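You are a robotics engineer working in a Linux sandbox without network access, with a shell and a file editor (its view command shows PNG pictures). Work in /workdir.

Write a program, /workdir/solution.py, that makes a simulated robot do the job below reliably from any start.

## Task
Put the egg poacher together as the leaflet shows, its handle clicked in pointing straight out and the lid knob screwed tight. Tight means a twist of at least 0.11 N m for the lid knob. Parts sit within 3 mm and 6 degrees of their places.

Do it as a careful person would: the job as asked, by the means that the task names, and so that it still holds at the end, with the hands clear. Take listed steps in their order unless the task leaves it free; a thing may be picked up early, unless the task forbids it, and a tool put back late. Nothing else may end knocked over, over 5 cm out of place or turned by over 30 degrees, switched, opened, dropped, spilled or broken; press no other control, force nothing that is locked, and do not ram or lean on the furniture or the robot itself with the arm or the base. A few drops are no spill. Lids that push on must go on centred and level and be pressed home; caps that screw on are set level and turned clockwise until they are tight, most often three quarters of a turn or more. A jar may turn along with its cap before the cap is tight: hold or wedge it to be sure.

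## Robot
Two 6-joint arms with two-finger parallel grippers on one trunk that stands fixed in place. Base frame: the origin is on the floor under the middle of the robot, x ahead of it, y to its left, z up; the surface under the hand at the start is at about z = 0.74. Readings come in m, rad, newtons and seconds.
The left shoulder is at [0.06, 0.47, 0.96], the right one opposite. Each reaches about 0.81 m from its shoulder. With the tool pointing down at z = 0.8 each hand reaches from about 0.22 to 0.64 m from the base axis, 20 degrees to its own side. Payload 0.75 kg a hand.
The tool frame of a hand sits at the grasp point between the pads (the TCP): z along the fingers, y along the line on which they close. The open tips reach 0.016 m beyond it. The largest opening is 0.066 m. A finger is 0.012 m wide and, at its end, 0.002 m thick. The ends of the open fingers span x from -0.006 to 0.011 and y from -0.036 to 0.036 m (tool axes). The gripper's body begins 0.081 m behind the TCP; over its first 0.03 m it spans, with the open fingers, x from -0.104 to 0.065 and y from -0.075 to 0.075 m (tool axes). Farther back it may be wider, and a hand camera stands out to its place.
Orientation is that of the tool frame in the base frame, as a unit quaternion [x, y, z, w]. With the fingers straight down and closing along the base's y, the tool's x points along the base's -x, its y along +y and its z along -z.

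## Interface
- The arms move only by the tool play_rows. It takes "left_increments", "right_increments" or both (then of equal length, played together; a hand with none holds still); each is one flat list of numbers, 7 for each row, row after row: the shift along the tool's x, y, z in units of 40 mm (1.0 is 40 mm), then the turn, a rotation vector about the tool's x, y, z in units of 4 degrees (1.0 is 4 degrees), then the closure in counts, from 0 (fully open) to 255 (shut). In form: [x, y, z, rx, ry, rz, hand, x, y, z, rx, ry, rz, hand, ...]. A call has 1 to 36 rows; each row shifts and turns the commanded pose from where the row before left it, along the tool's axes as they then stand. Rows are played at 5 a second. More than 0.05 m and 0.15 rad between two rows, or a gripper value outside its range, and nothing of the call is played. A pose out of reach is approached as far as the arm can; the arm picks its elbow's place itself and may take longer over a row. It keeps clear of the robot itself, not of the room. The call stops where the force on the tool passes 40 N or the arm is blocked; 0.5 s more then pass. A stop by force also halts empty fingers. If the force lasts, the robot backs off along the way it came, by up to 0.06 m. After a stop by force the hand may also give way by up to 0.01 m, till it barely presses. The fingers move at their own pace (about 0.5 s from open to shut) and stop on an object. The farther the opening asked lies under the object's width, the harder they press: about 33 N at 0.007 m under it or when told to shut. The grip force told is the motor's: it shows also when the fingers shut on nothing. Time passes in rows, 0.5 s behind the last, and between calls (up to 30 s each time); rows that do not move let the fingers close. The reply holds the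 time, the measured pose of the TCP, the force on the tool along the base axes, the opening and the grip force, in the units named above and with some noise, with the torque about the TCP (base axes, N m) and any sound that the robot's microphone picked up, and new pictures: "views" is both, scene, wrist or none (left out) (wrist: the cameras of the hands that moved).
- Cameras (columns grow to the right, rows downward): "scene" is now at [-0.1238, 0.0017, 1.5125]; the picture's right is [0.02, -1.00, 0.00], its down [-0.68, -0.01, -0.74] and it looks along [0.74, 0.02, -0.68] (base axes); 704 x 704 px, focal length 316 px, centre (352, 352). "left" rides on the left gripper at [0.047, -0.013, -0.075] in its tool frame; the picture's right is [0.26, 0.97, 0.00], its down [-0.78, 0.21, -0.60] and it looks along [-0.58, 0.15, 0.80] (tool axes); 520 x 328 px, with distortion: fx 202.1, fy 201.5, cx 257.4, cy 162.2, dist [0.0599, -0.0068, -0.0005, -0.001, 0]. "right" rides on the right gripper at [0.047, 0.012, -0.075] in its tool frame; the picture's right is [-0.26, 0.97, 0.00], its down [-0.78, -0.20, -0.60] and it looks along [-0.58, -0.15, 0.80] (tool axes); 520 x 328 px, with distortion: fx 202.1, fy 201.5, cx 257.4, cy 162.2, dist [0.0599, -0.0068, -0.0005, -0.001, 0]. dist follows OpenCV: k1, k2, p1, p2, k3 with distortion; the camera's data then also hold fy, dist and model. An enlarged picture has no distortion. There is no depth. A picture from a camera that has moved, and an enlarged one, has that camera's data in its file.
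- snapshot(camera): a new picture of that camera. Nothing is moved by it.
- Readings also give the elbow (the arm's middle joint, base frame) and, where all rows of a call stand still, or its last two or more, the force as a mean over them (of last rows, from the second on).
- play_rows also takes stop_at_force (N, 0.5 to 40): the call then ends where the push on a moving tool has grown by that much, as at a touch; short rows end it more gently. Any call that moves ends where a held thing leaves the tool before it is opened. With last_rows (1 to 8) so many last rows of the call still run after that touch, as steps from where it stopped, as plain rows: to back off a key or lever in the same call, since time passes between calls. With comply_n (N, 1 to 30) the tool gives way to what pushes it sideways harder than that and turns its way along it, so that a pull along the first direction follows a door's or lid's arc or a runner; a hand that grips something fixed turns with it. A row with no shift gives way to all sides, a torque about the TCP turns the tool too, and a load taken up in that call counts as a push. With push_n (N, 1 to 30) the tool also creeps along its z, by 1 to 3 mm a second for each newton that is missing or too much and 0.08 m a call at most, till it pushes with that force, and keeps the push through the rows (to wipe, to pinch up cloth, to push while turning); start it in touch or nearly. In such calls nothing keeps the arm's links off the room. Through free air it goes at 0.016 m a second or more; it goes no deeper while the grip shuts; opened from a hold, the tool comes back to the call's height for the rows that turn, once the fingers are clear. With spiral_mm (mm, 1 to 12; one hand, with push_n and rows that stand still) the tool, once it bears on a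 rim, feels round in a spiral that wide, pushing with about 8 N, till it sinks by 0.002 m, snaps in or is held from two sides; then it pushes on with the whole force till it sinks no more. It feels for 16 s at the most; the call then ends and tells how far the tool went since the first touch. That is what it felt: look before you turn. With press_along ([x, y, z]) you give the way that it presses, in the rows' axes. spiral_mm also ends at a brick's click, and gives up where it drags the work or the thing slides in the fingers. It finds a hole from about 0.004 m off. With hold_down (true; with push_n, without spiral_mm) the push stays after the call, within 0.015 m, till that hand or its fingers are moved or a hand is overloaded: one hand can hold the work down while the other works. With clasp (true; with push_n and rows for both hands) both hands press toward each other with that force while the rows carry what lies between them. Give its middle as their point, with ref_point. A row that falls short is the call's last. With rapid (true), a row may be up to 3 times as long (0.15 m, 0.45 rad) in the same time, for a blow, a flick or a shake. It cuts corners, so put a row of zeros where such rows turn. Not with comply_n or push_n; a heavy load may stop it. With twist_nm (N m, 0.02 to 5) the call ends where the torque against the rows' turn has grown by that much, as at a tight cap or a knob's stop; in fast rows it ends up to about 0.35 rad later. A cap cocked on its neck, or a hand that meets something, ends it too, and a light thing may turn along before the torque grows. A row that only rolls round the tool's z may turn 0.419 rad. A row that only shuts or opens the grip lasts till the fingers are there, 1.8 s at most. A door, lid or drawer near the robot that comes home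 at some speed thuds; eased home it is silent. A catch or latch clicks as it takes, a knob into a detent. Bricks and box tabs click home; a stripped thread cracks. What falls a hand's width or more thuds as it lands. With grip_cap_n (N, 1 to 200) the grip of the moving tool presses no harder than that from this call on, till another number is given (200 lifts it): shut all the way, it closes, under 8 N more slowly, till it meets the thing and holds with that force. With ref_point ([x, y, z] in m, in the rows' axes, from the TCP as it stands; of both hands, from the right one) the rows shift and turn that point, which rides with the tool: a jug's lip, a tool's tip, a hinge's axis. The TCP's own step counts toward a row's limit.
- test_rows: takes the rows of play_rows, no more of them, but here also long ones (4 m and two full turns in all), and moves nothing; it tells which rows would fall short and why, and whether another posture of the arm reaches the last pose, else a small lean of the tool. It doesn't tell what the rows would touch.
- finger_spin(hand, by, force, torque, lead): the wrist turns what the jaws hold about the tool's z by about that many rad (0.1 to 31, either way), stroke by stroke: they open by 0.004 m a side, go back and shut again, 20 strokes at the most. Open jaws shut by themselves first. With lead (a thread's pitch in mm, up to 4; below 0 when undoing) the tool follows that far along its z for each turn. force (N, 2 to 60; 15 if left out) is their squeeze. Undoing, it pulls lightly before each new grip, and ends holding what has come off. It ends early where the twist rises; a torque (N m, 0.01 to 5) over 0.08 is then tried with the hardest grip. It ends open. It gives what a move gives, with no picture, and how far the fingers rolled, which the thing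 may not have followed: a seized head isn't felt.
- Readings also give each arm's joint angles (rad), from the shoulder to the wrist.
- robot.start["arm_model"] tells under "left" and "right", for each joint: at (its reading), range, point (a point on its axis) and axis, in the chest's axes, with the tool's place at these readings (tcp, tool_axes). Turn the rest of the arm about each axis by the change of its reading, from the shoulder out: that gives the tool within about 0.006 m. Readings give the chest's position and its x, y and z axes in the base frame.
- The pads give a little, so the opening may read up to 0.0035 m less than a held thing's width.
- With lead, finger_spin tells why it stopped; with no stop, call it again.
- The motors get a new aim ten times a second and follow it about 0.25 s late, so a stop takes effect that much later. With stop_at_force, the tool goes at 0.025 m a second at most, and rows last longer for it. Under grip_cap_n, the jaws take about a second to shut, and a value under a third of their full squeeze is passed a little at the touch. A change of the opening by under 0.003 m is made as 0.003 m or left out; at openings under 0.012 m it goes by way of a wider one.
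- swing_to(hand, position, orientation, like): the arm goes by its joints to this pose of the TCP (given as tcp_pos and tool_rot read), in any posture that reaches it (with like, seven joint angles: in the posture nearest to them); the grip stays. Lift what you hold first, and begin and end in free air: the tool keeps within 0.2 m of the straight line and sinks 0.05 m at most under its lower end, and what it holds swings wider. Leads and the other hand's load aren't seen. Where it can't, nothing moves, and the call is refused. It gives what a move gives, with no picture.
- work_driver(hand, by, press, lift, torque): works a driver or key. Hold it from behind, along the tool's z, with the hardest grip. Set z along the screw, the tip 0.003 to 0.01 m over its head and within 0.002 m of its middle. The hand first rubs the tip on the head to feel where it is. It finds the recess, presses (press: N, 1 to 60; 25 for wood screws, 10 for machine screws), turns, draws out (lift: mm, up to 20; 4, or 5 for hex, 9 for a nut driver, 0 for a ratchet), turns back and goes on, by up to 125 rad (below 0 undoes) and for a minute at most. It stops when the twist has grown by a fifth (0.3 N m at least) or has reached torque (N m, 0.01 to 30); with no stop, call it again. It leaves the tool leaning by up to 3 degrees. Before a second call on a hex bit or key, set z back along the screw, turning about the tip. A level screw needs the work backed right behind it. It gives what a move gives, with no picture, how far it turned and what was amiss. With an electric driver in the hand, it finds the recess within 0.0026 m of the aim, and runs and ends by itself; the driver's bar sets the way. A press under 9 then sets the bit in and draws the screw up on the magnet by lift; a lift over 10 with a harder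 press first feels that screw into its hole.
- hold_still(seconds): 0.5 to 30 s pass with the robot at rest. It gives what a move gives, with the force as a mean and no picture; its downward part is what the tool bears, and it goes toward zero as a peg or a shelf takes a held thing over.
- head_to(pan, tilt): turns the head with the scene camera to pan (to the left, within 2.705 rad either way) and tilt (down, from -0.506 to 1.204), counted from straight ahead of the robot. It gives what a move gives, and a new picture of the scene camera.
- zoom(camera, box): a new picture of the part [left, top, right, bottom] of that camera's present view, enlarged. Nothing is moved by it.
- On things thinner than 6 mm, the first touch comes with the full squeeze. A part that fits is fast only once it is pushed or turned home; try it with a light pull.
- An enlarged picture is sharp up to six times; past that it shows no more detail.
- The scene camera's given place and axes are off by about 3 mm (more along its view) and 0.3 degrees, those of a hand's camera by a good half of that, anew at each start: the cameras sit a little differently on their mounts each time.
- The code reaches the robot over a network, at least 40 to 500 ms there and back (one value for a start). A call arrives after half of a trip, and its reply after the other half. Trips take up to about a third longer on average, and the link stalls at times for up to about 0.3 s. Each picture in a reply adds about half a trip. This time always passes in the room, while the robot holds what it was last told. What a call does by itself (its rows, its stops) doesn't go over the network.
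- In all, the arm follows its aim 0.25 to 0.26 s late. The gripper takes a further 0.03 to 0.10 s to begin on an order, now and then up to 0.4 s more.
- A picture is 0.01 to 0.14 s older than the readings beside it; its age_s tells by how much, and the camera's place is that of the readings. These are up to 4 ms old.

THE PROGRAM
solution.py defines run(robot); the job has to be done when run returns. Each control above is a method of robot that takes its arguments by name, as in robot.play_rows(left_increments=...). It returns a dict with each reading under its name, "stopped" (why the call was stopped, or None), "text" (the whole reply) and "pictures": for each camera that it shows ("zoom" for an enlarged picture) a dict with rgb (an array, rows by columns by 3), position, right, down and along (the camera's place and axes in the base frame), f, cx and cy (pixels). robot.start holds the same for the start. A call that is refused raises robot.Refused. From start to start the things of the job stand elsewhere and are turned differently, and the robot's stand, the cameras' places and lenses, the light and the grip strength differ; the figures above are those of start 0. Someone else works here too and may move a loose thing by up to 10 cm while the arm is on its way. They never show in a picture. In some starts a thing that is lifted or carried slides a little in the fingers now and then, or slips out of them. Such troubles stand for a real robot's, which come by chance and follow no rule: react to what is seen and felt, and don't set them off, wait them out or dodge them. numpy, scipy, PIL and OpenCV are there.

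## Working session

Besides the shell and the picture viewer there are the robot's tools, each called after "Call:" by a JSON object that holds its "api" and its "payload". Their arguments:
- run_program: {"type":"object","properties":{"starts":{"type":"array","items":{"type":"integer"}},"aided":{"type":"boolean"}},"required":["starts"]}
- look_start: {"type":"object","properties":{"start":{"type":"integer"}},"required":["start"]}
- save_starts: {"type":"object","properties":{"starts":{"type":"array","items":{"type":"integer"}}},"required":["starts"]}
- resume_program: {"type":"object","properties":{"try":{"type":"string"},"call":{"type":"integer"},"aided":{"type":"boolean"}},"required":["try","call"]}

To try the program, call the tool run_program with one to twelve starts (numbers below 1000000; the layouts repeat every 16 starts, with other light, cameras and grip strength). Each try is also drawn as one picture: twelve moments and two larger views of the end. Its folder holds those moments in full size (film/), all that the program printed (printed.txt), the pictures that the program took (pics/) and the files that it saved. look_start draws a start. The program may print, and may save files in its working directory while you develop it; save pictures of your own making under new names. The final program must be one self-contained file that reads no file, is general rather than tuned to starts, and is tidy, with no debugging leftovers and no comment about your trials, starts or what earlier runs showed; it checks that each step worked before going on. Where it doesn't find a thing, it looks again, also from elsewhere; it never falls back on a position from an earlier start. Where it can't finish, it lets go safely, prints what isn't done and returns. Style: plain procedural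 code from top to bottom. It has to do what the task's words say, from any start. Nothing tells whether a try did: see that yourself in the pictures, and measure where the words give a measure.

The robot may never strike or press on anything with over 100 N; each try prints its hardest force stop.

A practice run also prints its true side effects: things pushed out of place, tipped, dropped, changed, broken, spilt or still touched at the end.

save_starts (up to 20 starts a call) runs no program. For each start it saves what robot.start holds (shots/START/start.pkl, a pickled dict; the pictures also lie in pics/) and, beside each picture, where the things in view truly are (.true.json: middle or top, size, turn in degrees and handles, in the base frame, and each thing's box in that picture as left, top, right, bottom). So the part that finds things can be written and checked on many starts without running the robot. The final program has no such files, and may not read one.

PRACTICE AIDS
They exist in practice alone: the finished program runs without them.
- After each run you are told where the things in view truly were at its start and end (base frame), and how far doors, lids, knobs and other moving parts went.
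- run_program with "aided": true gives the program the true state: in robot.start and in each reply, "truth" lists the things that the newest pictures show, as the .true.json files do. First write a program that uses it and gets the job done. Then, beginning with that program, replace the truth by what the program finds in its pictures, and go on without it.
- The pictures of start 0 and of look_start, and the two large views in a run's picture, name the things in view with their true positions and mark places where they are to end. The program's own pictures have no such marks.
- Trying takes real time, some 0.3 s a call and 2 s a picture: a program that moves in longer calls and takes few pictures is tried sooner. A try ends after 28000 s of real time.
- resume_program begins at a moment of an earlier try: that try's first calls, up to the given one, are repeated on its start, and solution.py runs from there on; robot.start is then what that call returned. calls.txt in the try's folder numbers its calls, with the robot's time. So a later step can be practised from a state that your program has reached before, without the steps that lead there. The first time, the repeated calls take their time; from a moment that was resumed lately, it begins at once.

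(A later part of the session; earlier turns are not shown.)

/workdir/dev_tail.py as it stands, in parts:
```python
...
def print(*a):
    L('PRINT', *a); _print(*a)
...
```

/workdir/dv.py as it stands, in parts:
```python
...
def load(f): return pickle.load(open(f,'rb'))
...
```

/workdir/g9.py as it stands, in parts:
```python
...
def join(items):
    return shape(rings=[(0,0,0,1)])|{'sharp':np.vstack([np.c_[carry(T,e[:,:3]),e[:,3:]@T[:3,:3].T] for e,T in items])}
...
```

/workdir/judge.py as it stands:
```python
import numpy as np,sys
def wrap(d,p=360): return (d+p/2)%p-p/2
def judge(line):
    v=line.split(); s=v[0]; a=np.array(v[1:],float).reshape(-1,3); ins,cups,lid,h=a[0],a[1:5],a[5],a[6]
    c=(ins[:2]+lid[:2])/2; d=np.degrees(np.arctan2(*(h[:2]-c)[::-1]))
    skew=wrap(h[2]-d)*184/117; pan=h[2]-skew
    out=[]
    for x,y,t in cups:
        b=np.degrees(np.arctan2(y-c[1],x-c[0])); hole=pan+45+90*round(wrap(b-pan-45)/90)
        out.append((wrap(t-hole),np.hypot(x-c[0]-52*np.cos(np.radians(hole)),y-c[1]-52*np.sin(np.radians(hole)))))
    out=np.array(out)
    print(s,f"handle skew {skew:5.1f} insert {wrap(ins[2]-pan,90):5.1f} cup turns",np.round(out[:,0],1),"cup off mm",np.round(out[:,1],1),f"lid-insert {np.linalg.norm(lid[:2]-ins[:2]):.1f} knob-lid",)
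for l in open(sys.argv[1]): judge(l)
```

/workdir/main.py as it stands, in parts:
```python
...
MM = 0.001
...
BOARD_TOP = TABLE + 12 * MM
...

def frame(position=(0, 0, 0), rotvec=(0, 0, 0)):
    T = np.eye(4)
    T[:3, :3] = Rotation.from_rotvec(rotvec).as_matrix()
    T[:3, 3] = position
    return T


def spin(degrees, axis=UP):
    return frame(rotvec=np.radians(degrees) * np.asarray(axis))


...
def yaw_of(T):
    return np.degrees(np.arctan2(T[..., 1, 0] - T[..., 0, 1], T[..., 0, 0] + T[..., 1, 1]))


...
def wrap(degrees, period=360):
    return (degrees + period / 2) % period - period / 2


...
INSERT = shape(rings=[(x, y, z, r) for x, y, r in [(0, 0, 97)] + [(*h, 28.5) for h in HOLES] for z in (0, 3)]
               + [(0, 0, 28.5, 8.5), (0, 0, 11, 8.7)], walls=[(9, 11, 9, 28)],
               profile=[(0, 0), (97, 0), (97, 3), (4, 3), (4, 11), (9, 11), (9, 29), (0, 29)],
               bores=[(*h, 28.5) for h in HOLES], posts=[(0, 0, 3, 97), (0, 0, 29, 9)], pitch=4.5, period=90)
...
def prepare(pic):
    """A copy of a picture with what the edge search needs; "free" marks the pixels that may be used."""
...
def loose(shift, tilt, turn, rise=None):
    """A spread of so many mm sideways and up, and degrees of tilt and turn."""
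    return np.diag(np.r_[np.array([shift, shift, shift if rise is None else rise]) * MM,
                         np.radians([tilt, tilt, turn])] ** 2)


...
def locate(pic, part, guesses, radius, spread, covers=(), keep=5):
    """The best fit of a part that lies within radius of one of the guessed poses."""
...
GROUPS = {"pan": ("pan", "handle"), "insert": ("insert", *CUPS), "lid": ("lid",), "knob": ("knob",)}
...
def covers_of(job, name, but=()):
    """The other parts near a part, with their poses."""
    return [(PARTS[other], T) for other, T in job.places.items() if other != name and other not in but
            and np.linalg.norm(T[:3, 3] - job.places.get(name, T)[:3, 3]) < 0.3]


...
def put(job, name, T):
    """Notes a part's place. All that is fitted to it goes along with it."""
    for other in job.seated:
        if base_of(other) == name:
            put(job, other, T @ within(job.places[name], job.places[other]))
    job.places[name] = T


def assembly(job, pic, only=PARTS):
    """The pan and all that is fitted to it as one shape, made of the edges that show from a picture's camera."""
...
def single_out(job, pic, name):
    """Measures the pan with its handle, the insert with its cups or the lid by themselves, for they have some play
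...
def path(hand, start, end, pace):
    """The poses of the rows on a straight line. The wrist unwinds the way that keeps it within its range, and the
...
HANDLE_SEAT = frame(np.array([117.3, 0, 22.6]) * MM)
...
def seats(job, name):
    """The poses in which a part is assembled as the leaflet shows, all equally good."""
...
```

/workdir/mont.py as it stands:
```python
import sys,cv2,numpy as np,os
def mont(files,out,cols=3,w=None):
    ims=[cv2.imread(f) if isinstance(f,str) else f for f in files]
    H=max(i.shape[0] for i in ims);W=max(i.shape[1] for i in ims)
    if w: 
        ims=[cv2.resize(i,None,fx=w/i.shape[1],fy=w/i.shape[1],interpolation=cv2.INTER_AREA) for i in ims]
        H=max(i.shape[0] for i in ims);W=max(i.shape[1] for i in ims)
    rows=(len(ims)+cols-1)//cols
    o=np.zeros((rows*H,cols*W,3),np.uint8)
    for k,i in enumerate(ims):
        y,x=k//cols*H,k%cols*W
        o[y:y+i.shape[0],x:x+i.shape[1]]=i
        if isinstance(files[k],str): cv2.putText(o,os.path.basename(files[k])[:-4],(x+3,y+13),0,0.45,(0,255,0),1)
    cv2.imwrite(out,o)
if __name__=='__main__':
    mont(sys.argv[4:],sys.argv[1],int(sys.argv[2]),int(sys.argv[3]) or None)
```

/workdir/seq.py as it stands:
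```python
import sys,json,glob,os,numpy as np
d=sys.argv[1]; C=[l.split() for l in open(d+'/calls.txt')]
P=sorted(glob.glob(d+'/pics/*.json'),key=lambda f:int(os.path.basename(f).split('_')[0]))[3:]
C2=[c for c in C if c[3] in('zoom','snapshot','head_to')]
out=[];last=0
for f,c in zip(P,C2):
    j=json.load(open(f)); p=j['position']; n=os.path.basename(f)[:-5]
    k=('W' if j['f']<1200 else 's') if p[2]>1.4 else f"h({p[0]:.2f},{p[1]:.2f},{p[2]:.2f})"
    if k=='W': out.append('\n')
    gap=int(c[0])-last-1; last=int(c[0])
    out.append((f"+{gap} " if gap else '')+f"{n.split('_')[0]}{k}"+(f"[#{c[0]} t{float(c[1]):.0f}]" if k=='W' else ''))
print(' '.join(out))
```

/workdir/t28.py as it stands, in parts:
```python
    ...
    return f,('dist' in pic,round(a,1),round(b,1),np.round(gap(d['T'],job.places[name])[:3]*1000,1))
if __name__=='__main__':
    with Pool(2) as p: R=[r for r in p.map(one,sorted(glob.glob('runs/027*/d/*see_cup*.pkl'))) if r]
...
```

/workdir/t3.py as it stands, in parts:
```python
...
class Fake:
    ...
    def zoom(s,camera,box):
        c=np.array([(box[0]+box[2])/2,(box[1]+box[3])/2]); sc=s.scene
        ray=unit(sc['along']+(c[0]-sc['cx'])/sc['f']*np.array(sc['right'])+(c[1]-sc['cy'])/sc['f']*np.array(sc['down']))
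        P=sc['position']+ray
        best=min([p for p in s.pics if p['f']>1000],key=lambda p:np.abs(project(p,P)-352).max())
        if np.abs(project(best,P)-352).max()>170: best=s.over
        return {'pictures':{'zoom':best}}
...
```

Call:
{"api": "run_program", "payload": {"starts": [56,57,58,59,60,61,62,63,64,65,66,67]}}

```text
start 56: the program ran to its end; ended at 1078 s after 713 calls; force stops 0; side effects: none; picture: runs/032_start56/film.png
truly, at the start (base frame, m): poacher insert middle [0.625, 0.286, 0.766], turned -105.0 degrees; poaching cup middle [0.451, 0.131, 0.774], turned 111.0 degrees; poaching cup middle [0.346, 0.359, 0.762], turned -158.0 degrees; poaching cup middle [0.328, 0.1, 0.762], turned 156.0 degrees; poaching cup middle [0.398, -0.079, 0.774], turned -119.0 degrees; glass poacher lid middle [0.613, -0.434, 0.785], turned 108.0 degrees; lid knob middle [0.34, -0.324, 0.754], turned -88.0 degrees; pan handle middle [0.425, -0.338, 0.775], turned -90.0 degrees; beech pastry board middle [0.55, -0.07, 0.756], turned -90.0 degrees; poacher pan middle [0.59, -0.038, 0.781], turned -90.0 degrees
truly, at the end (base frame, m): poacher insert middle [0.456, -0.113, 0.808], turned -84.0 degrees; poaching cup middle [0.423, -0.154, 0.795], turned -129.0 degrees; poaching cup middle [0.488, -0.072, 0.795], turned 50.0 degrees; poaching cup middle [0.415, -0.081, 0.795], turned 140.0 degrees; poaching cup middle [0.496, -0.146, 0.795], turned -39.0 degrees; glass poacher lid middle [0.457, -0.113, 0.836], turned 111.0 degrees; lid knob middle [0.457, -0.113, 0.872], turned -93.0 degrees; pan handle middle [0.476, -0.296, 0.791], turned -84.0 degrees; pepper pot middle [0.305, -0.755, 0.773], turned -90.0 degrees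; salt pot middle [0.305, -0.835, 0.773], turned -90.0 degrees
Mishap: the cup 1 is not where it was
The egg poacher is put together.

start 57: the program ran to its end; ended at 1303 s after 716 calls; force stops 0; side effects: none; picture: runs/032_start57/film.png
truly, at the start (base frame, m): poacher insert middle [0.615, 0.231, 0.766], turned -98.0 degrees; poaching cup middle [0.432, 0.215, 0.774], turned 0.0 degrees; poaching cup middle [0.35, 0.184, 0.762], turned -95.0 degrees; poaching cup middle [0.329, 0.027, 0.762], turned -71.0 degrees; poaching cup middle [0.37, -0.136, 0.767], turned -123.0 degrees; glass poacher lid middle [0.567, -0.479, 0.785], turned -7.0 degrees; lid knob middle [0.342, -0.307, 0.754], turned -106.0 degrees; pan handle middle [0.425, -0.438, 0.775], turned -90.0 degrees; beech pastry board middle [0.55, -0.17, 0.756], turned -90.0 degrees; poacher pan middle [0.59, -0.138, 0.781], turned -90.0 degrees
truly, at the end (base frame, m): poacher insert middle [0.449, -0.134, 0.808], turned -75.0 degrees; poaching cup middle [0.423, -0.179, 0.795], turned -120.0 degrees; poaching cup middle [0.475, -0.089, 0.795], turned 59.0 degrees; poaching cup middle [0.495, -0.16, 0.795], turned -30.0 degrees; poaching cup middle [0.404, -0.108, 0.795], turned 151.0 degrees; glass poacher lid middle [0.448, -0.134, 0.836], turned -5.0 degrees; lid knob middle [0.448, -0.134, 0.872], turned -108.0 degrees; pan handle middle [0.49, -0.314, 0.791], turned -77.0 degrees; pepper pot middle [0.305, -0.855, 0.773], turned -90.0 degrees
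Mishap: the knob catches before it is down
The egg poacher is put together.

start 58: the program ran to its end; ended at 1254 s after 755 calls; force stops 0; side effects: none; picture: runs/032_start58/film.png
truly, at the start (base frame, m): poacher insert middle [0.637, 0.258, 0.766], turned -92.0 degrees; poaching cup middle [0.342, 0.28, 0.762], turned 90.0 degrees; poaching cup middle [0.346, -0.018, 0.762], turned -5.0 degrees; poaching cup middle [0.428, 0.176, 0.774], turned -145.0 degrees; poaching cup middle [0.432, -0.029, 0.774], turned -180.0 degrees; glass poacher lid middle [0.696, -0.466, 0.784], turned -95.0 degrees; lid knob middle [0.419, -0.137, 0.766], turned 98.0 degrees; pan handle middle [0.425, -0.387, 0.775], turned -90.0 degrees; beech pastry board middle [0.55, -0.12, 0.756], turned -90.0 degrees; poacher pan middle [0.59, -0.088, 0.781], turned -90.0 degrees
truly, at the end (base frame, m): poacher insert middle [0.475, -0.174, 0.808], turned -90.0 degrees; poaching cup middle [0.511, -0.138, 0.795], turned 47.0 degrees; poaching cup middle [0.511, -0.211, 0.795], turned -43.0 degrees; poaching cup middle [0.438, -0.21, 0.795], turned -134.0 degrees; poaching cup middle [0.437, -0.138, 0.795], turned 135.0 degrees; glass poacher lid middle [0.475, -0.175, 0.836], turned -80.0 degrees; lid knob middle [0.475, -0.175, 0.872], turned 27.0 degrees; pan handle middle [0.473, -0.359, 0.791], turned -90.0 degrees; pepper pot middle [0.305, -0.805, 0.773], turned -90.0 degrees; salt pot middle [0.305, -0.885, 0.773], turned -90.0 degrees
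The egg poacher is put together.

start 59: the program ran to its end; ended at 996 s after 679 calls; force stops 0; side effects: none; picture: runs/032_start59/film.png
truly, at the start (base frame, m): poacher insert middle [0.629, 0.301, 0.766], turned 13.0 degrees; poaching cup middle [0.337, 0.099, 0.762], turned -47.0 degrees; poaching cup middle [0.372, 0.244, 0.767], turned -66.0 degrees; poaching cup middle [0.43, -0.087, 0.774], turned -148.0 degrees; poaching cup middle [0.336, -0.1, 0.762], turned -13.0 degrees; glass poacher lid middle [0.642, -0.448, 0.784], turned 135.0 degrees; lid knob middle [0.342, -0.254, 0.754], turned -112.0 degrees; pan handle middle [0.425, -0.337, 0.775], turned -90.0 degrees; beech pastry board middle [0.55, -0.07, 0.756], turned -90.0 degrees; poacher pan middle [0.59, -0.038, 0.781], turned -90.0 degrees
truly, at the end (base frame, m): poacher insert middle [0.477, -0.135, 0.808], turned 7.0 degrees; poaching cup middle [0.445, -0.177, 0.795], turned -128.0 degrees; poaching cup middle [0.51, -0.094, 0.795], turned 52.0 degrees; poaching cup middle [0.436, -0.104, 0.795], turned 142.0 degrees; poaching cup middle [0.518, -0.167, 0.795], turned -37.0 degrees; glass poacher lid middle [0.476, -0.135, 0.836], turned 154.0 degrees; lid knob middle [0.476, -0.135, 0.872], turned -114.0 degrees; pan handle middle [0.501, -0.318, 0.791], turned -83.0 degrees; pepper pot middle [0.305, -0.755, 0.773], turned -90.0 degrees; salt pot middle [0.305, -0.835, 0.773], turned -90.0 degrees
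The egg poacher is put together.

start 60: the program ran to its end; ended at 1270 s after 875 calls; force stops 0; side effects: none; picture: runs/032_start60/film.png
truly, at the start (base frame, m): poacher insert middle [0.636, 0.251, 0.766], turned 127.0 degrees; poaching cup middle [0.346, 0.03, 0.762], turned -173.0 degrees; poaching cup middle [0.328, 0.199, 0.762], turned -153.0 degrees; poaching cup middle [0.332, -0.077, 0.762], turned 16.0 degrees; poaching cup middle [0.436, 0.152, 0.774], turned 23.0 degrees; glass poacher lid middle [0.679, -0.492, 0.782], turned 41.0 degrees; lid knob middle [0.452, -0.183, 0.766], turned -90.0 degrees; pan handle middle [0.425, -0.388, 0.775], turned -90.0 degrees; beech pastry board middle [0.55, -0.12, 0.756], turned -90.0 degrees; poacher pan middle [0.59, -0.088, 0.781], turned -90.0 degrees; leaflet middle [0.82, -0.12, 0.873], turned -90.0 degrees
truly, at the end (base frame, m): poacher insert middle [0.468, -0.144, 0.808], turned 96.0 degrees; poaching cup middle [0.428, -0.111, 0.795], turned 141.0 degrees; poaching cup middle [0.509, -0.177, 0.795], turned -36.0 degrees; poaching cup middle [0.436, -0.185, 0.795], turned -129.0 degrees; poaching cup middle [0.501, -0.104, 0.795], turned 53.0 degrees; glass poacher lid middle [0.468, -0.144, 0.836], turned 63.0 degrees; lid knob middle [0.468, -0.144, 0.872], turned -85.0 degrees; pan handle middle [0.479, -0.328, 0.791], turned -86.0 degrees; pepper pot middle [0.305, -0.805, 0.773], turned -90.0 degrees; salt pot middle [0.305, -0.885, 0.773], turned -90.0 degrees
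Mishap: the handle does not go into its seat
The egg poacher is put together.

start 61: the program ran to its end; ended at 996 s after 668 calls; force stops 0; side effects: none; picture: runs/032_start61/film.png
truly, at the start (base frame, m): poacher insert middle [0.583, 0.272, 0.766], turned 1.0 degrees; poaching cup middle [0.401, 0.29, 0.774], turned 92.0 degrees; poaching cup middle [0.462, 0.084, 0.774], turned -164.0 degrees; poaching cup middle [0.329, 0.0, 0.762], turned 105.0 degrees; poaching cup middle [0.345, -0.314, 0.762], turned -92.0 degrees; glass poacher lid middle [0.605, -0.464, 0.785], turned 101.0 degrees; lid knob middle [0.405, -0.057, 0.766], turned 178.0 degrees; pan handle middle [0.425, -0.388, 0.775], turned -90.0 degrees; beech pastry board middle [0.55, -0.12, 0.756], turned -90.0 degrees; poacher pan middle [0.59, -0.088, 0.781], turned -90.0 degrees
truly, at the end (base frame, m): poacher insert middle [0.472, -0.157, 0.808], turned -1.0 degrees; poaching cup middle [0.51, -0.121, 0.795], turned 44.0 degrees; poaching cup middle [0.434, -0.193, 0.795], turned -136.0 degrees; poaching cup middle [0.435, -0.12, 0.795], turned 133.0 degrees; poaching cup middle [0.508, -0.195, 0.795], turned -45.0 degrees; glass poacher lid middle [0.472, -0.157, 0.836], turned 102.0 degrees; lid knob middle [0.472, -0.157, 0.872], turned 117.0 degrees; pan handle middle [0.47, -0.342, 0.791], turned -91.0 degrees; pepper pot middle [0.305, -0.805, 0.773], turned -90.0 degrees; salt pot middle [0.305, -0.885, 0.773], turned -90.0 degrees
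Mishap: the left hand was stopped: stopped in row 3 (left hand): the held thing left the tool; the commanded pose is now the measured one
Mishap: the right hand has missed the insert
The egg poacher is put together.

start 62: the program ran to its end; ended at 1133 s after 697 calls; force stops 0; side effects: none; picture: runs/032_start62/film.png
truly, at the start (base frame, m): poacher insert middle [0.597, 0.249, 0.766], turned 7.0 degrees; poaching cup middle [0.416, 0.246, 0.774], turned -57.0 degrees; poaching cup middle [0.356, 0.122, 0.762], turned -54.0 degrees; poaching cup middle [0.346, -0.141, 0.762], turned 91.0 degrees; poaching cup middle [0.428, -0.312, 0.774], turned 92.0 degrees; glass poacher lid middle [0.62, -0.571, 0.785], turned 69.0 degrees; lid knob middle [0.343, -0.213, 0.754], turned 162.0 degrees; pan handle middle [0.425, -0.438, 0.775], turned -90.0 degrees; beech pastry board middle [0.55, -0.17, 0.756], turned -90.0 degrees; poacher pan middle [0.59, -0.138, 0.781], turned -90.0 degrees
truly, at the end (base frame, m): poacher insert middle [0.483, -0.234, 0.808], turned -2.0 degrees; poaching cup middle [0.445, -0.27, 0.795], turned -136.0 degrees; poaching cup middle [0.518, -0.273, 0.795], turned -46.0 degrees; poaching cup middle [0.522, -0.199, 0.795], turned 46.0 degrees; poaching cup middle [0.447, -0.197, 0.795], turned 133.0 degrees; glass poacher lid middle [0.484, -0.234, 0.836], turned 68.0 degrees; lid knob middle [0.484, -0.234, 0.872], turned 64.0 degrees; pan handle middle [0.478, -0.418, 0.791], turned -92.0 degrees; pepper pot middle [0.305, -0.855, 0.773], turned -90.0 degrees
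Mishap: the cup 2 is not where it was
The egg poacher is put together.

start 63: the program ran to its end; ended at 1366 s after 723 calls; force stops 0; side effects: none; picture: runs/032_start63/film.png
truly, at the start (base frame, m): poacher insert middle [0.663, 0.245, 0.766], turned -68.0 degrees; poaching cup middle [0.362, 0.3, 0.762], turned 163.0 degrees; poaching cup middle [0.464, 0.119, 0.774], turned -110.0 degrees; poaching cup middle [0.351, -0.13, 0.762], turned -173.0 degrees; poaching cup middle [0.335, 0.152, 0.762], turned -148.0 degrees; glass poacher lid middle [0.607, -0.394, 0.785], turned 0.0 degrees; lid knob middle [0.328, 0.05, 0.754], turned -84.0 degrees; pan handle middle [0.425, -0.388, 0.775], turned -90.0 degrees; beech pastry board middle [0.55, -0.12, 0.756], turned -90.0 degrees; poacher pan middle [0.59, -0.088, 0.781], turned -90.0 degrees
truly, at the end (base frame, m): poacher insert middle [0.454, -0.156, 0.808], turned -90.0 degrees; poaching cup middle [0.491, -0.12, 0.795], turned 43.0 degrees; poaching cup middle [0.417, -0.193, 0.795], turned -136.0 degrees; poaching cup middle [0.417, -0.12, 0.795], turned 134.0 degrees; poaching cup middle [0.49, -0.194, 0.795], turned -46.0 degrees; glass poacher lid middle [0.455, -0.155, 0.836], turned 16.0 degrees; lid knob middle [0.455, -0.155, 0.872], turned -146.0 degrees; pan handle middle [0.457, -0.34, 0.791], turned -89.0 degrees; pepper pot middle [0.305, -0.805, 0.773], turned -90.0 degrees; salt pot middle [0.305, -0.885, 0.773], turned -90.0 degrees
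The egg poacher is put together.

start 64: the program ran to its end; ended at 1156 s after 734 calls; force stops 0; side effects: none; picture: runs/032_start64/film.png
truly, at the start (base frame, m): poacher insert middle [0.562, 0.319, 0.766], turned -122.0 degrees; poaching cup middle [0.426, 0.056, 0.774], turned 170.0 degrees; poaching cup middle [0.325, 0.166, 0.762], turned 41.0 degrees; poaching cup middle [0.33, -0.002, 0.762], turned 60.0 degrees; poaching cup middle [0.403, -0.134, 0.774], turned -114.0 degrees; glass poacher lid middle [0.683, -0.492, 0.782], turned -144.0 degrees; lid knob middle [0.373, -0.245, 0.757], turned -115.0 degrees; pan handle middle [0.425, -0.387, 0.775], turned -90.0 degrees; beech pastry board middle [0.55, -0.12, 0.756], turned -90.0 degrees; poacher pan middle [0.59, -0.088, 0.781], turned -90.0 degrees
truly, at the end (base frame, m): poacher insert middle [0.454, -0.168, 0.808], turned -177.0 degrees; poaching cup middle [0.414, -0.134, 0.795], turned 138.0 degrees; poaching cup middle [0.489, -0.129, 0.795], turned 49.0 degrees; poaching cup middle [0.418, -0.207, 0.795], turned -131.0 degrees; poaching cup middle [0.492, -0.203, 0.795], turned -41.0 degrees; glass poacher lid middle [0.453, -0.169, 0.836], turned -124.0 degrees; lid knob middle [0.453, -0.169, 0.872], turned -37.0 degrees; pan handle middle [0.469, -0.352, 0.791], turned -84.0 degrees; pepper pot middle [0.305, -0.805, 0.773], turned -90.0 degrees; salt pot middle [0.305, -0.885, 0.773], turned -90.0 degrees
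The egg poacher is put together.

start 65: the program ran to its end; ended at 1108 s after 744 calls; force stops 0; side effects: none; picture: runs/032_start65/film.png
truly, at the start (base frame, m): poacher insert middle [0.677, 0.305, 0.766], turned -167.0 degrees; poaching cup middle [0.354, 0.308, 0.762], turned -5.0 degrees; poaching cup middle [0.33, 0.213, 0.762], turned 139.0 degrees; poaching cup middle [0.34, 0.013, 0.762], turned 58.0 degrees; poaching cup middle [0.413, -0.203, 0.774], turned -12.0 degrees; glass poacher lid middle [0.602, -0.476, 0.785], turned 57.0 degrees; lid knob middle [0.335, -0.083, 0.754], turned -163.0 degrees; pan handle middle [0.425, -0.338, 0.775], turned -90.0 degrees; beech pastry board middle [0.55, -0.07, 0.756], turned -90.0 degrees; poacher pan middle [0.59, -0.038, 0.781], turned -90.0 degrees
truly, at the end (base frame, m): poacher insert middle [0.483, -0.144, 0.808], turned -179.0 degrees; poaching cup middle [0.518, -0.107, 0.795], turned 47.0 degrees; poaching cup middle [0.447, -0.181, 0.795], turned -134.0 degrees; poaching cup middle [0.445, -0.108, 0.795], turned 136.0 degrees; poaching cup middle [0.52, -0.18, 0.795], turned -44.0 degrees; glass poacher lid middle [0.483, -0.144, 0.836], turned 67.0 degrees; lid knob middle [0.483, -0.144, 0.872], turned 166.0 degrees; pan handle middle [0.485, -0.328, 0.791], turned -89.0 degrees; pepper pot middle [0.305, -0.755, 0.773], turned -90.0 degrees; salt pot middle [0.305, -0.835, 0.773], turned -90.0 degrees
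Mishap: the right hand was stopped: stopped in row 6 (right hand): the held thing left the tool; the commanded pose is now the measured one
The egg poacher is put together.

start 66: the program ran to its end; ended at 1335 s after 827 calls; force stops 0; side effects: none; picture: runs/032_start66/film.png
truly, at the start (base frame, m): poacher insert middle [0.655, 0.273, 0.766], turned -9.0 degrees; poaching cup middle [0.339, 0.29, 0.762], turned 103.0 degrees; poaching cup middle [0.458, 0.333, 0.766], turned -52.0 degrees; poaching cup middle [0.328, -0.163, 0.762], turned 82.0 degrees; poaching cup middle [0.353, 0.033, 0.762], turned -143.0 degrees; glass poacher lid middle [0.6, -0.44, 0.785], turned -90.0 degrees; lid knob middle [0.505, -0.247, 0.766], turned 117.0 degrees; pan handle middle [0.425, -0.387, 0.775], turned -90.0 degrees; beech pastry board middle [0.55, -0.12, 0.756], turned -90.0 degrees; poacher pan middle [0.59, -0.088, 0.781], turned -90.0 degrees
truly, at the end (base frame, m): poacher insert middle [0.457, -0.145, 0.808], turned 5.0 degrees; poaching cup middle [0.497, -0.178, 0.795], turned -39.0 degrees; poaching cup middle [0.49, -0.105, 0.795], turned 51.0 degrees; poaching cup middle [0.416, -0.111, 0.795], turned 140.0 degrees; poaching cup middle [0.423, -0.185, 0.795], turned -131.0 degrees; glass poacher lid middle [0.458, -0.143, 0.836], turned -84.0 degrees; lid knob middle [0.458, -0.143, 0.872], turned 116.0 degrees; pan handle middle [0.475, -0.327, 0.791], turned -84.0 degrees; pepper pot middle [0.305, -0.805, 0.773], turned -90.0 degrees; salt pot middle [0.305, -0.885, 0.773], turned -90.0 degrees
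Mishap: the right hand was stopped: stopped in row 1 (right hand): the held thing left the tool; the commanded pose is now the measured one
The egg poacher is put together.

start 67: the program ran to its end; ended at 1159 s after 718 calls; force stops 0; side effects: none; picture: runs/032_start67/film.png
truly, at the start (base frame, m): poacher insert middle [0.656, 0.236, 0.766], turned 177.0 degrees; poaching cup middle [0.478, 0.309, 0.774], turned -173.0 degrees; poaching cup middle [0.449, 0.209, 0.774], turned -21.0 degrees; poaching cup middle [0.327, 0.18, 0.762], turned 150.0 degrees; poaching cup middle [0.341, -0.3, 0.762], turned -136.0 degrees; glass poacher lid middle [0.687, -0.489, 0.782], turned -62.0 degrees; lid knob middle [0.352, -0.067, 0.754], turned -166.0 degrees; pan handle middle [0.425, -0.387, 0.775], turned -90.0 degrees; poacher pan middle [0.59, -0.088, 0.781], turned -90.0 degrees; beech pastry board middle [0.55, -0.12, 0.756], turned -90.0 degrees
truly, at the end (base frame, m): poacher insert middle [0.459, -0.16, 0.808], turned 178.0 degrees; poaching cup middle [0.498, -0.125, 0.795], turned 43.0 degrees; poaching cup middle [0.494, -0.199, 0.795], turned -46.0 degrees; poaching cup middle [0.424, -0.123, 0.795], turned 133.0 degrees; poaching cup middle [0.421, -0.196, 0.795], turned -137.0 degrees; glass poacher lid middle [0.461, -0.16, 0.836], turned -37.0 degrees; lid knob middle [0.461, -0.16, 0.872], turned 162.0 degrees; pan handle middle [0.454, -0.344, 0.791], turned -92.0 degrees; pepper pot middle [0.305, -0.805, 0.773], turned -90.0 degrees; salt pot middle [0.305, -0.885, 0.773], turned -90.0 degrees
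Mishap: the right hand was stopped: stopped in row 5 (right hand): the held thing left the tool; the commanded pose is now the measured one
Mishap: the cup 1 is not where it was
The egg poacher is put together.
```

```bash
cd /workdir; cat > e032.txt <<'EOF'
56 456 -113 -84 423 -154 -129 488 -72 50 415 -81 140 496 -146 -39 457 -113 111 476 -296 -84
57 449 -134 -75 423 -179 -120 475 -89 59 495 -160 -30 404 -108 151 448 -134 -5 490 -314 -77
58 475 -174 -90 511 -138 47 511 -211 -43 438 -210 -134 437 -138 135 475 -175 -80 473 -359 -90
59 477 -135 7 445 -177 -128 510 -94 52 436 -104 142 518 -167 -37 476 -135 154 501 -318 -83
60 468 -144 96 428 -111 141 509 -177 -36 436 -185 -129 501 -104 53 468 -144 63 479 -328 -86
61 472 -157 -1 510 -121 44 434 -193 -136 435 -120 133 508 -195 -45 472 -157 102 470 -342 -91
62 483 -234 -2 445 -270 -136 518 -273 -46 522 -199 46 447 -197 133 484 -234 68 478 -418 -92
63 454 -156 -90 491 -120 43 417 -193 -136 417 -120 134 490 -194 -46 455 -155 16 457 -340 -89
64 454 -168 -177 414 -134 138 489 -129 49 418 -207 -131 492 -203 -41 453 -169 -124 469 -352 -84
65 483 -144 -179 518 -107 47 447 -181 -134 445 -108 136 520 -180 -44 483 -144 67 485 -328 -89
66 457 -145 5 497 -178 -39 490 -105 51 416 -111 140 423 -185 -131 458 -143 -84 475 -327 -84
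67 459 -160 178 498 -125 43 494 -199 -46 424 -123 133 421 -196 -137 461 -160 -37 454 -344 -92
EOF
python3 judge.py e032.txt
python3 mont.py /tmp/m.png 4 400 $(for s in 56 57 58 59 60 61 62 63 64 65 66 67; do ls runs/032_start$s/pics/*zoom.png | sort -V | tail -1; done); python3 seq.py runs/032_start57 | tail -4; python3 seq.py runs/032_start60 | sed -n 4,9p
```

```text
56 handle skew  -0.1 insert  -0.1 cup turns [-0.1 -1.1 -1.1 -0.1] cup off mm [1.  1.2 1.2 1.1] lid-insert 1.0 knob-lid
57 handle skew   0.0 insert   2.0 cup turns [2. 1. 2. 3.] cup off mm [2.3 1.4 2.9 1.6] lid-insert 1.0 knob-lid
58 handle skew   1.0 insert   1.0 cup turns [3. 3. 2. 1.] cup off mm [1.4 0.9 0.7 2.1] lid-insert 1.0 knob-lid
59 handle skew  -1.0 insert  -1.0 cup turns [-1. -1. -1.  0.] cup off mm [0.5 2.3 1.1 0.7] lid-insert 1.0 knob-lid
60 handle skew   0.9 insert   2.9 cup turns [2.9 5.9 2.9 4.9] cup off mm [2.2 2.9 3.6 2.2] lid-insert 0.0 knob-lid
61 handle skew  -0.6 insert  -0.6 cup turns [-0.6 -0.6 -1.6  0.4] cup off mm [1.1 1.1 0.5 1.1] lid-insert 0.0 knob-lid
62 handle skew  -0.5 insert  -0.5 cup turns [ 0.5  0.5  2.5 -0.5] cup off mm [0.8 1.8 1.1 1.1] lid-insert 1.0 knob-lid
63 handle skew   0.4 insert  -0.6 cup turns [-2.6 -1.6 -1.6 -1.6] cup off mm [1.7 1.2 0.9 2.7] lid-insert 1.4 knob-lid
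64 handle skew   1.8 insert  -1.2 cup turns [-1.2 -0.2 -0.2 -0.2] cup off mm [0.5 1.5 1.7 1. ] lid-insert 1.4 knob-lid
65 handle skew   0.6 insert   0.6 cup turns [1.6 0.6 0.6 0.6] cup off mm [1.5 0.5 1.1 0.5] lid-insert 0.0 knob-lid
66 handle skew   0.8 insert  -0.2 cup turns [ 0.8  0.8 -0.2 -1.2] cup off mm [0.8 1.2 1.6 1.6] lid-insert 2.2 knob-lid
67 handle skew  -0.2 insert  -0.2 cup turns [-0.2  0.8 -0.2 -0.2] cup off mm [0.6 1.9 1.  1.2] lid-insert 2.0 knob-lid
 +29 597W[#543 t912] 598s +1 600h(0.36,-0.15,1.03) +1 602h(0.36,-0.14,1.00) +1 604h(0.52,-0.47,0.95) +1 606h(0.53,-0.48,0.93) +12 620h(0.52,-0.48,0.95) +1 622s 623h(0.42,-0.13,1.02) +17 641h(0.41,-0.13,0.94) 
 +4 646W[#591 t993] 648s +1 650h(0.37,-0.17,1.05) +1 652h(0.37,-0.17,1.03) +1 654h(0.30,-0.31,0.91) +1 656h(0.30,-0.32,0.88) +12 669h(0.29,-0.32,0.90) +1 671s 672h(0.41,-0.14,1.04) +15 689h(0.41,-0.14,0.97) +1 691h(0.41,-0.14,0.97) 
 +11 704W[#646 t1106] 705s +1 707h(0.41,-0.16,1.03) +1 709h(0.41,-0.16,1.00) 
 +63 776W[#715 t1302] 777s
 +17 063W[#52 t72] 064s 065s +1 068h(0.53,-0.18,0.95) +1 070h(0.52,-0.17,0.93) 
 +19 095W[#78 t117] 096s 097s +1 100h(0.48,-0.33,0.98) +1 102h(0.49,-0.32,0.95) +1 104h(0.44,-0.37,0.92) +1 107h(0.42,-0.37,0.91) +13 123h(0.42,-0.37,0.93) +1 125s 126h(0.48,-0.32,0.97) +11 139h(0.48,-0.33,0.89) +1 141h(0.48,-0.33,0.89) +1 144h(0.48,-0.33,0.88) 145s +2 148s 149h(0.49,-0.33,0.95) +12 163h(0.48,-0.33,0.90) +1 166h(0.48,-0.33,0.90) +1 169h(0.47,-0.32,0.89) 170s +2 173s 174h(0.49,-0.31,0.95) +9 185h(0.48,-0.31,0.91) +1 187h(0.48,-0.31,0.91) +1 190h(0.49,-0.31,0.89) 191s +2 194s 195h(0.48,-0.29,0.96) +7 203h(0.47,-0.29,0.91) +1 206h(0.47,-0.29,0.91) +1 208h(0.47,-0.30,0.90) 209s +1 211s 212h(0.48,-0.28,0.95) +6 220h(0.48,-0.28,0.91) +1 222h(0.48,-0.28,0.91) +1 224h(0.48,-0.29,0.90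) 225s +4 231h(0.66,-0.34,0.94) 
 +20 254W[#221 t324] 255s 256s +1 258h(0.48,-0.27,0.98) +1 261h(0.48,-0.27,0.96) +1 263h(0.66,-0.36,0.92) +1 265h(0.65,-0.34,0.90) +10 277h(0.65,-0.33,0.93) +2 280s 281h(0.48,-0.27,0.99) +18 301s 
 +5 308W[#271 t400] 309s +1 311h(0.31,0.07,0.92) +1 313h(0.29,0.06,0.90) +12 327h(0.29,0.06,0.92) +1 329h(0.24,0.03,0.93) 
 +19 350W[#311 t454] 351s 352s +1 354h(0.44,0.20,0.93) +1 357h(0.43,0.19,0.91) +12 370h(0.43,0.19,0.93) +1 372h(0.29,0.14,0.92) 
 +19 393W[#352 t508] 394s 395s +1 398h(0.56,0.28,0.89) +1 400h(0.56,0.26,0.88) +12 413h(0.56,0.26,0.90) +1 415h(0.41,0.10,0.91) 
```

View /tmp/m.png

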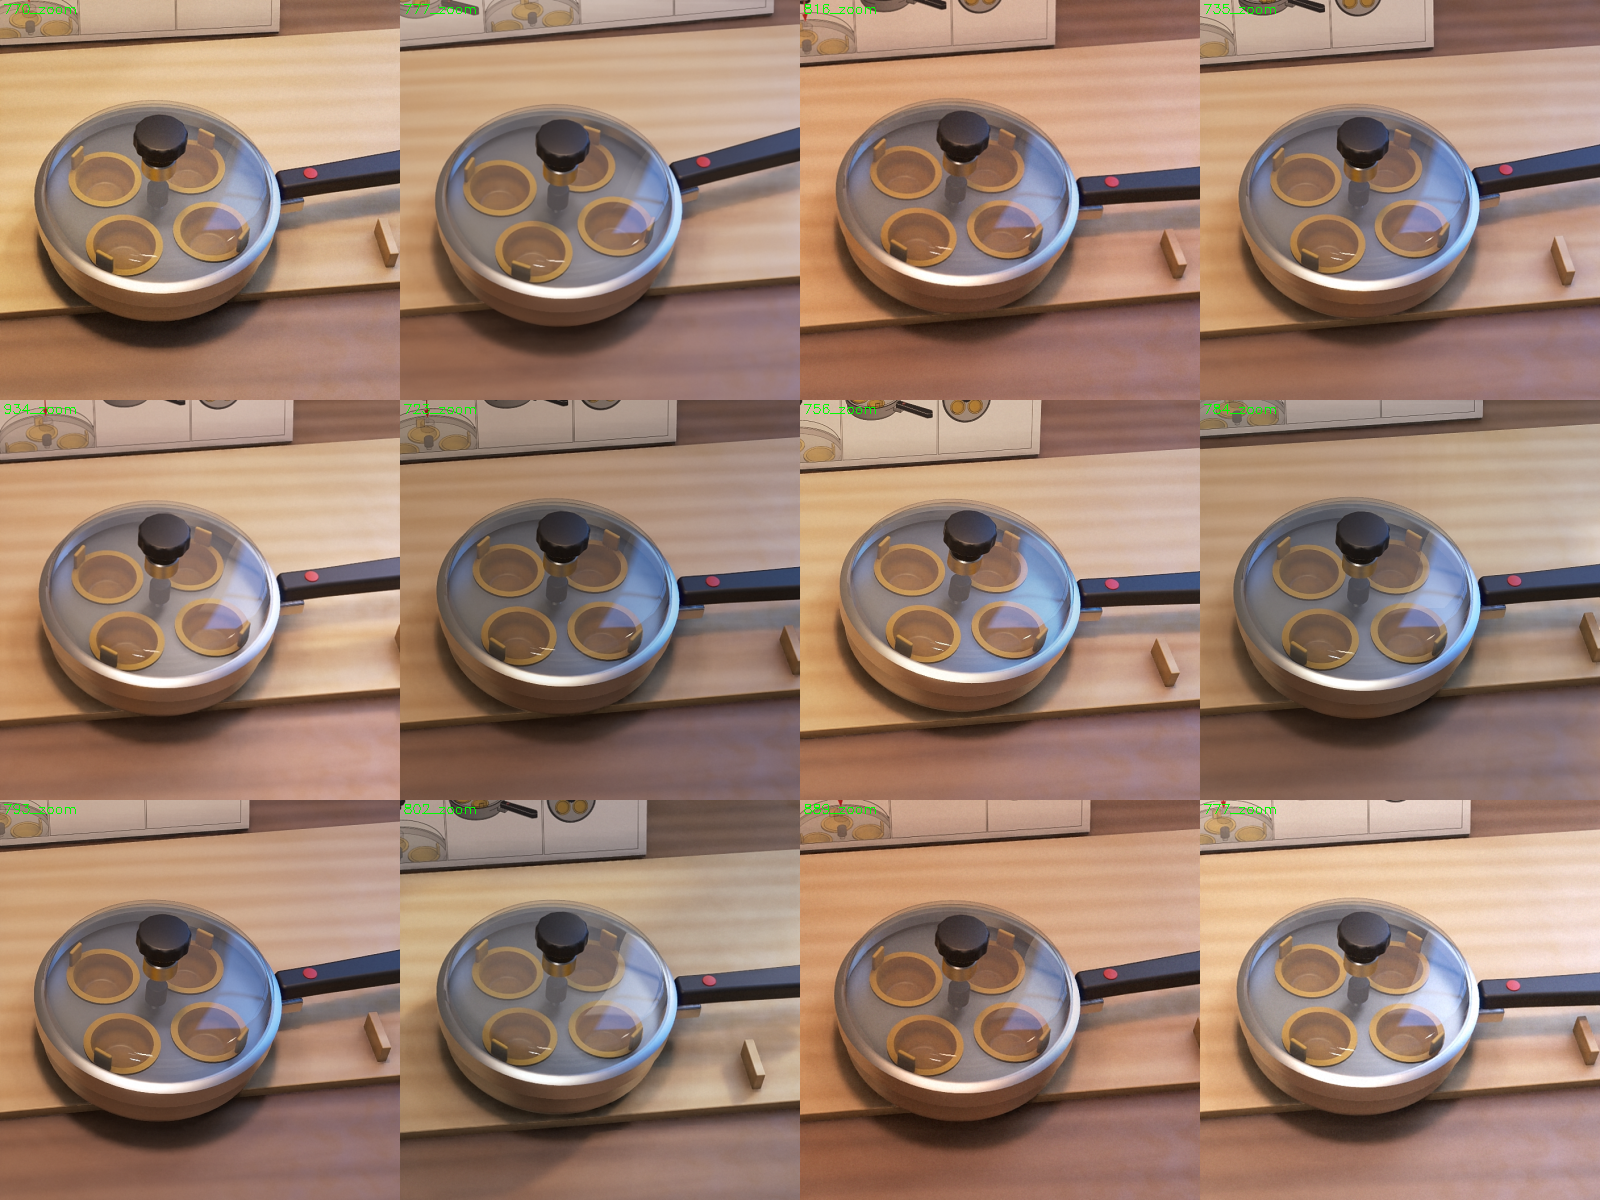

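```bash
cd /workdir; cat > t30.py <<'EOF'
from dv import *
import main, sys, json, glob, os
from PIL import Image
def pic_of(f):
    j=json.load(open(f)); return prepare({**j,'rgb':np.array(Image.open(f[:-4]+'png').convert('RGB'))})
def one(a):
    d,(x,y,yaw)=a
    P=sorted(glob.glob(d+'/pics/*zoom.json'),key=lambda f:int(os.path.basename(f).split('_')[0])); J=[json.load(open(f)) for f in P]
    C=[P[i+1] for i in range(len(P)-1) if J[i]['position'][2]>1.4 and J[i]['f']<1200 and J[i+1]['position'][2]>1.4]
    pan=frame([x*MM,y*MM,BOARD_TOP])@spin(yaw); out=[]
    for f in C[::-1][2:]:
        pic=pic_of(f); job=SimpleNamespace(places={'pan':pan,'handle':pan@HANDLE_SEAT},seated=['handle'])
        job.places['insert']=seats(job,'insert')[0]; job.seated.append('insert')
        put(job,'pan',locate(pic,assembly(job,pic,GROUPS['pan']),[pan@spin(a) for a in range(-15,16,3)],35*MM,loose(5,.05,3,2)).pose)
        s=single_out(job,pic,'pan'); pan=job.places['pan']; T=job.places['insert']
        fit=locate(pic,INSERT,[T@spin(a) for a in (-6,-3,0,3,6)],6*MM,loose(3,1,3,.5),covers_of(job,'insert'),9)
        if fit.score<.3: break
        out.append(f"{os.path.basename(f)[:3]}:pan{yaw_of(pan):.1f} ins{wrap(yaw_of(fit.pose)-yaw_of(pan),90):+.1f}({fit.score:.2f})")
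    return d[-2:]+' '+'  '.join(out[::-1])
if __name__=='__main__':
    from multiprocessing import Pool
    E={l.split()[0]:[float(v) for v in l.split()[1:]] for f in ('e031.txt','e032.txt') for l in open(f)}
    A=[(glob.glob(f'runs/03[12]_start{s}')[0],(E[s][0],E[s][1],E[s][-1])) for s in sys.argv[1:]]
    with Pool(2) as p:
        for r in p.map(one,A): print(r)
EOF
time python3 t30.py 60 57 58 47 49 55
```

```text
60 508:pan-86.7 ins+2.3(0.83)  561:pan-86.7 ins+2.9(0.75)  618:pan-86.7 ins+3.3(0.63)  670:pan-86.5 ins+3.7(0.56)  710:pan-86.5 ins+3.6(0.56)  791:pan-86.5 ins-0.2(0.51)
57 325:pan-82.3 ins+1.7(0.86)  380:pan-82.3 ins+1.5(0.73)  433:pan-82.3 ins+1.9(0.61)  488:pan-82.8 ins+1.9(0.53)  528:pan-82.8 ins+1.9(0.54)  598:pan-82.8 ins-2.0(0.52)  648:pan-82.3 ins+2.3(0.40)
58 142:pan-83.5 ins+6.1(0.35)  202:pan-89.5 ins+3.6(0.33)  245:pan-89.5 ins+7.0(0.33)  286:pan-89.5 ins-5.7(0.35)  326:pan-89.5 ins+0.1(0.35)  400:pan-89.5 ins+1.4(0.74)  455:pan-89.5 ins+1.2(0.63)  508:pan-89.5 ins+0.7(0.55)  561:pan-89.5 ins-0.5(0.51)  597:pan-89.5 ins-0.3(0.49)  650:pan-89.5 ins-4.4(0.48)
47 097:pan-83.7 ins-5.9(0.38)  156:pan-90.0 ins+3.3(0.39)  198:pan-90.0 ins+3.7(0.38)  239:pan-90.0 ins-3.0(0.39)  296:pan-90.0 ins-0.1(0.89)  366:pan-90.0 ins+0.1(0.78)  421:pan-89.9 ins-0.1(0.67)  476:pan-89.9 ins-1.2(0.57)  515:pan-89.9 ins-1.3(0.56)  570:pan-89.9 ins-3.6(0.54)
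49 092:pan-89.9 ins-6.5(0.32)  122:pan-89.9 ins-5.8(0.35)  169:pan-84.3 ins-6.2(0.33)  252:pan-81.6 ins+0.3(0.34)  311:pan-85.1 ins+6.5(0.31)  352:pan-85.2 ins+6.1(0.34)  395:pan-85.1 ins-2.8(0.33)  450:pan-85.1 ins-0.5(0.81)  503:pan-85.1 ins-0.8(0.71)  557:pan-85.1 ins-0.7(0.62)  597:pan-85.1 ins-0.8(0.60)  650:pan-85.1 ins-2.2(0.60)  690:pan-85.1 ins-2.3(0.60)  745:pan-84.6 ins+1.9(0.48)
55 139:pan-86.9 ins-5.9(0.38)  196:pan-86.2 ins+5.7(0.36)  238:pan-86.2 ins+6.0(0.37)  280:pan-86.2 ins-5.9(0.36)  323:pan-86.2 ins+6.0(0.36)  351:pan-86.2 ins-6.0(0.37)  404:pan-86.1 ins-0.8(0.86)  454:pan-86.1 ins-0.7(0.74)  508:pan-86.1 ins-0.9(0.65)  560:pan-86.1 ins-1.3(0.60)  600:pan-86.0 ins-1.2(0.58)  652:pan-86.1 ins-0.9(0.51)
real	0m23.492s
user	0m44.782s
sys	0m0.285s
```

```bash
cd /workdir; for r in runs/027_start* runs/026_start*; do echo -n "${r#runs/} "; grep -h "sits_insert" $r/log.txt | sed -E 's/.*score ([0-9.]+) (True|False) \[(.*)\]/\1 \2 \3/' | awk '{printf "%s %s yaw%s | ", $1,$2,$NF}'; grep -h "sits_cup.*False" $r/log.txt | sed -E 's/.*sits_(cup.) score ([0-9.]+) (True|False) \[(.*)\]/\1 \2 \4/' | sed -E 's/ +/ /g' | tr '\n' ';'; echo; done
```

```text
027_start28 0.88 True yaw1.7 | 
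027_start29 0.88 True yaw-0. | 
027_start30 0.88 True yaw0.3 | 
027_start31 0.85 True yaw0.5 | cup1 0.89 0.5 -0.9 -0. -0.1 -0.2 4.8;
027_start36 0.84 True yaw-0.8 | 
027_start37 0.85 True yaw-0.8 | 
027_start38 0.88 True yaw-1.4 | cup3 0.92 -0.1 -0.2 -0. -0.2 0. 4.7;
027_start39 0.89 True yaw-0.2 | 
027_start40 0.87 True yaw-0.2 | 
027_start41 0.89 True yaw-0.8 | 
027_start42 0.82 True yaw0.8 | 
027_start43 0.89 True yaw1. | 
026_start16 0.89 True yaw0.7 | 
026_start17 0.88 True yaw1.1 | 
026_start18 0.86 True yaw-0.8 | 
026_start19 0.85 True yaw-0.6 | 
026_start20 0.84 True yaw0.3 | 
026_start21 0.84 True yaw0.1 | 
026_start22 0.86 True yaw-1. | 0.87 True yaw-1. | 
026_start23 0.88 True yaw-3.4 | 
026_start24 0.88 True yaw-0.3 | 
026_start25 0.87 True yaw-0.9 | 
026_start26 0.88 True yaw-1.7 | 
026_start27 0.89 True yaw-0.7 | 
```

```bash
cd /workdir; P=runs/032_start60/pics; python3 mont.py /tmp/m.png 4 420 $P/123_*.png $P/126_*.png $P/139_*.png $P/144_*.png $P/163_*.png $P/185_*.png $P/203_*.png $P/281_*.png $P/125_zoom.png $P/145_zoom.png $P/170_zoom.png $P/191_zoom.png
```

```text
(no output)
```

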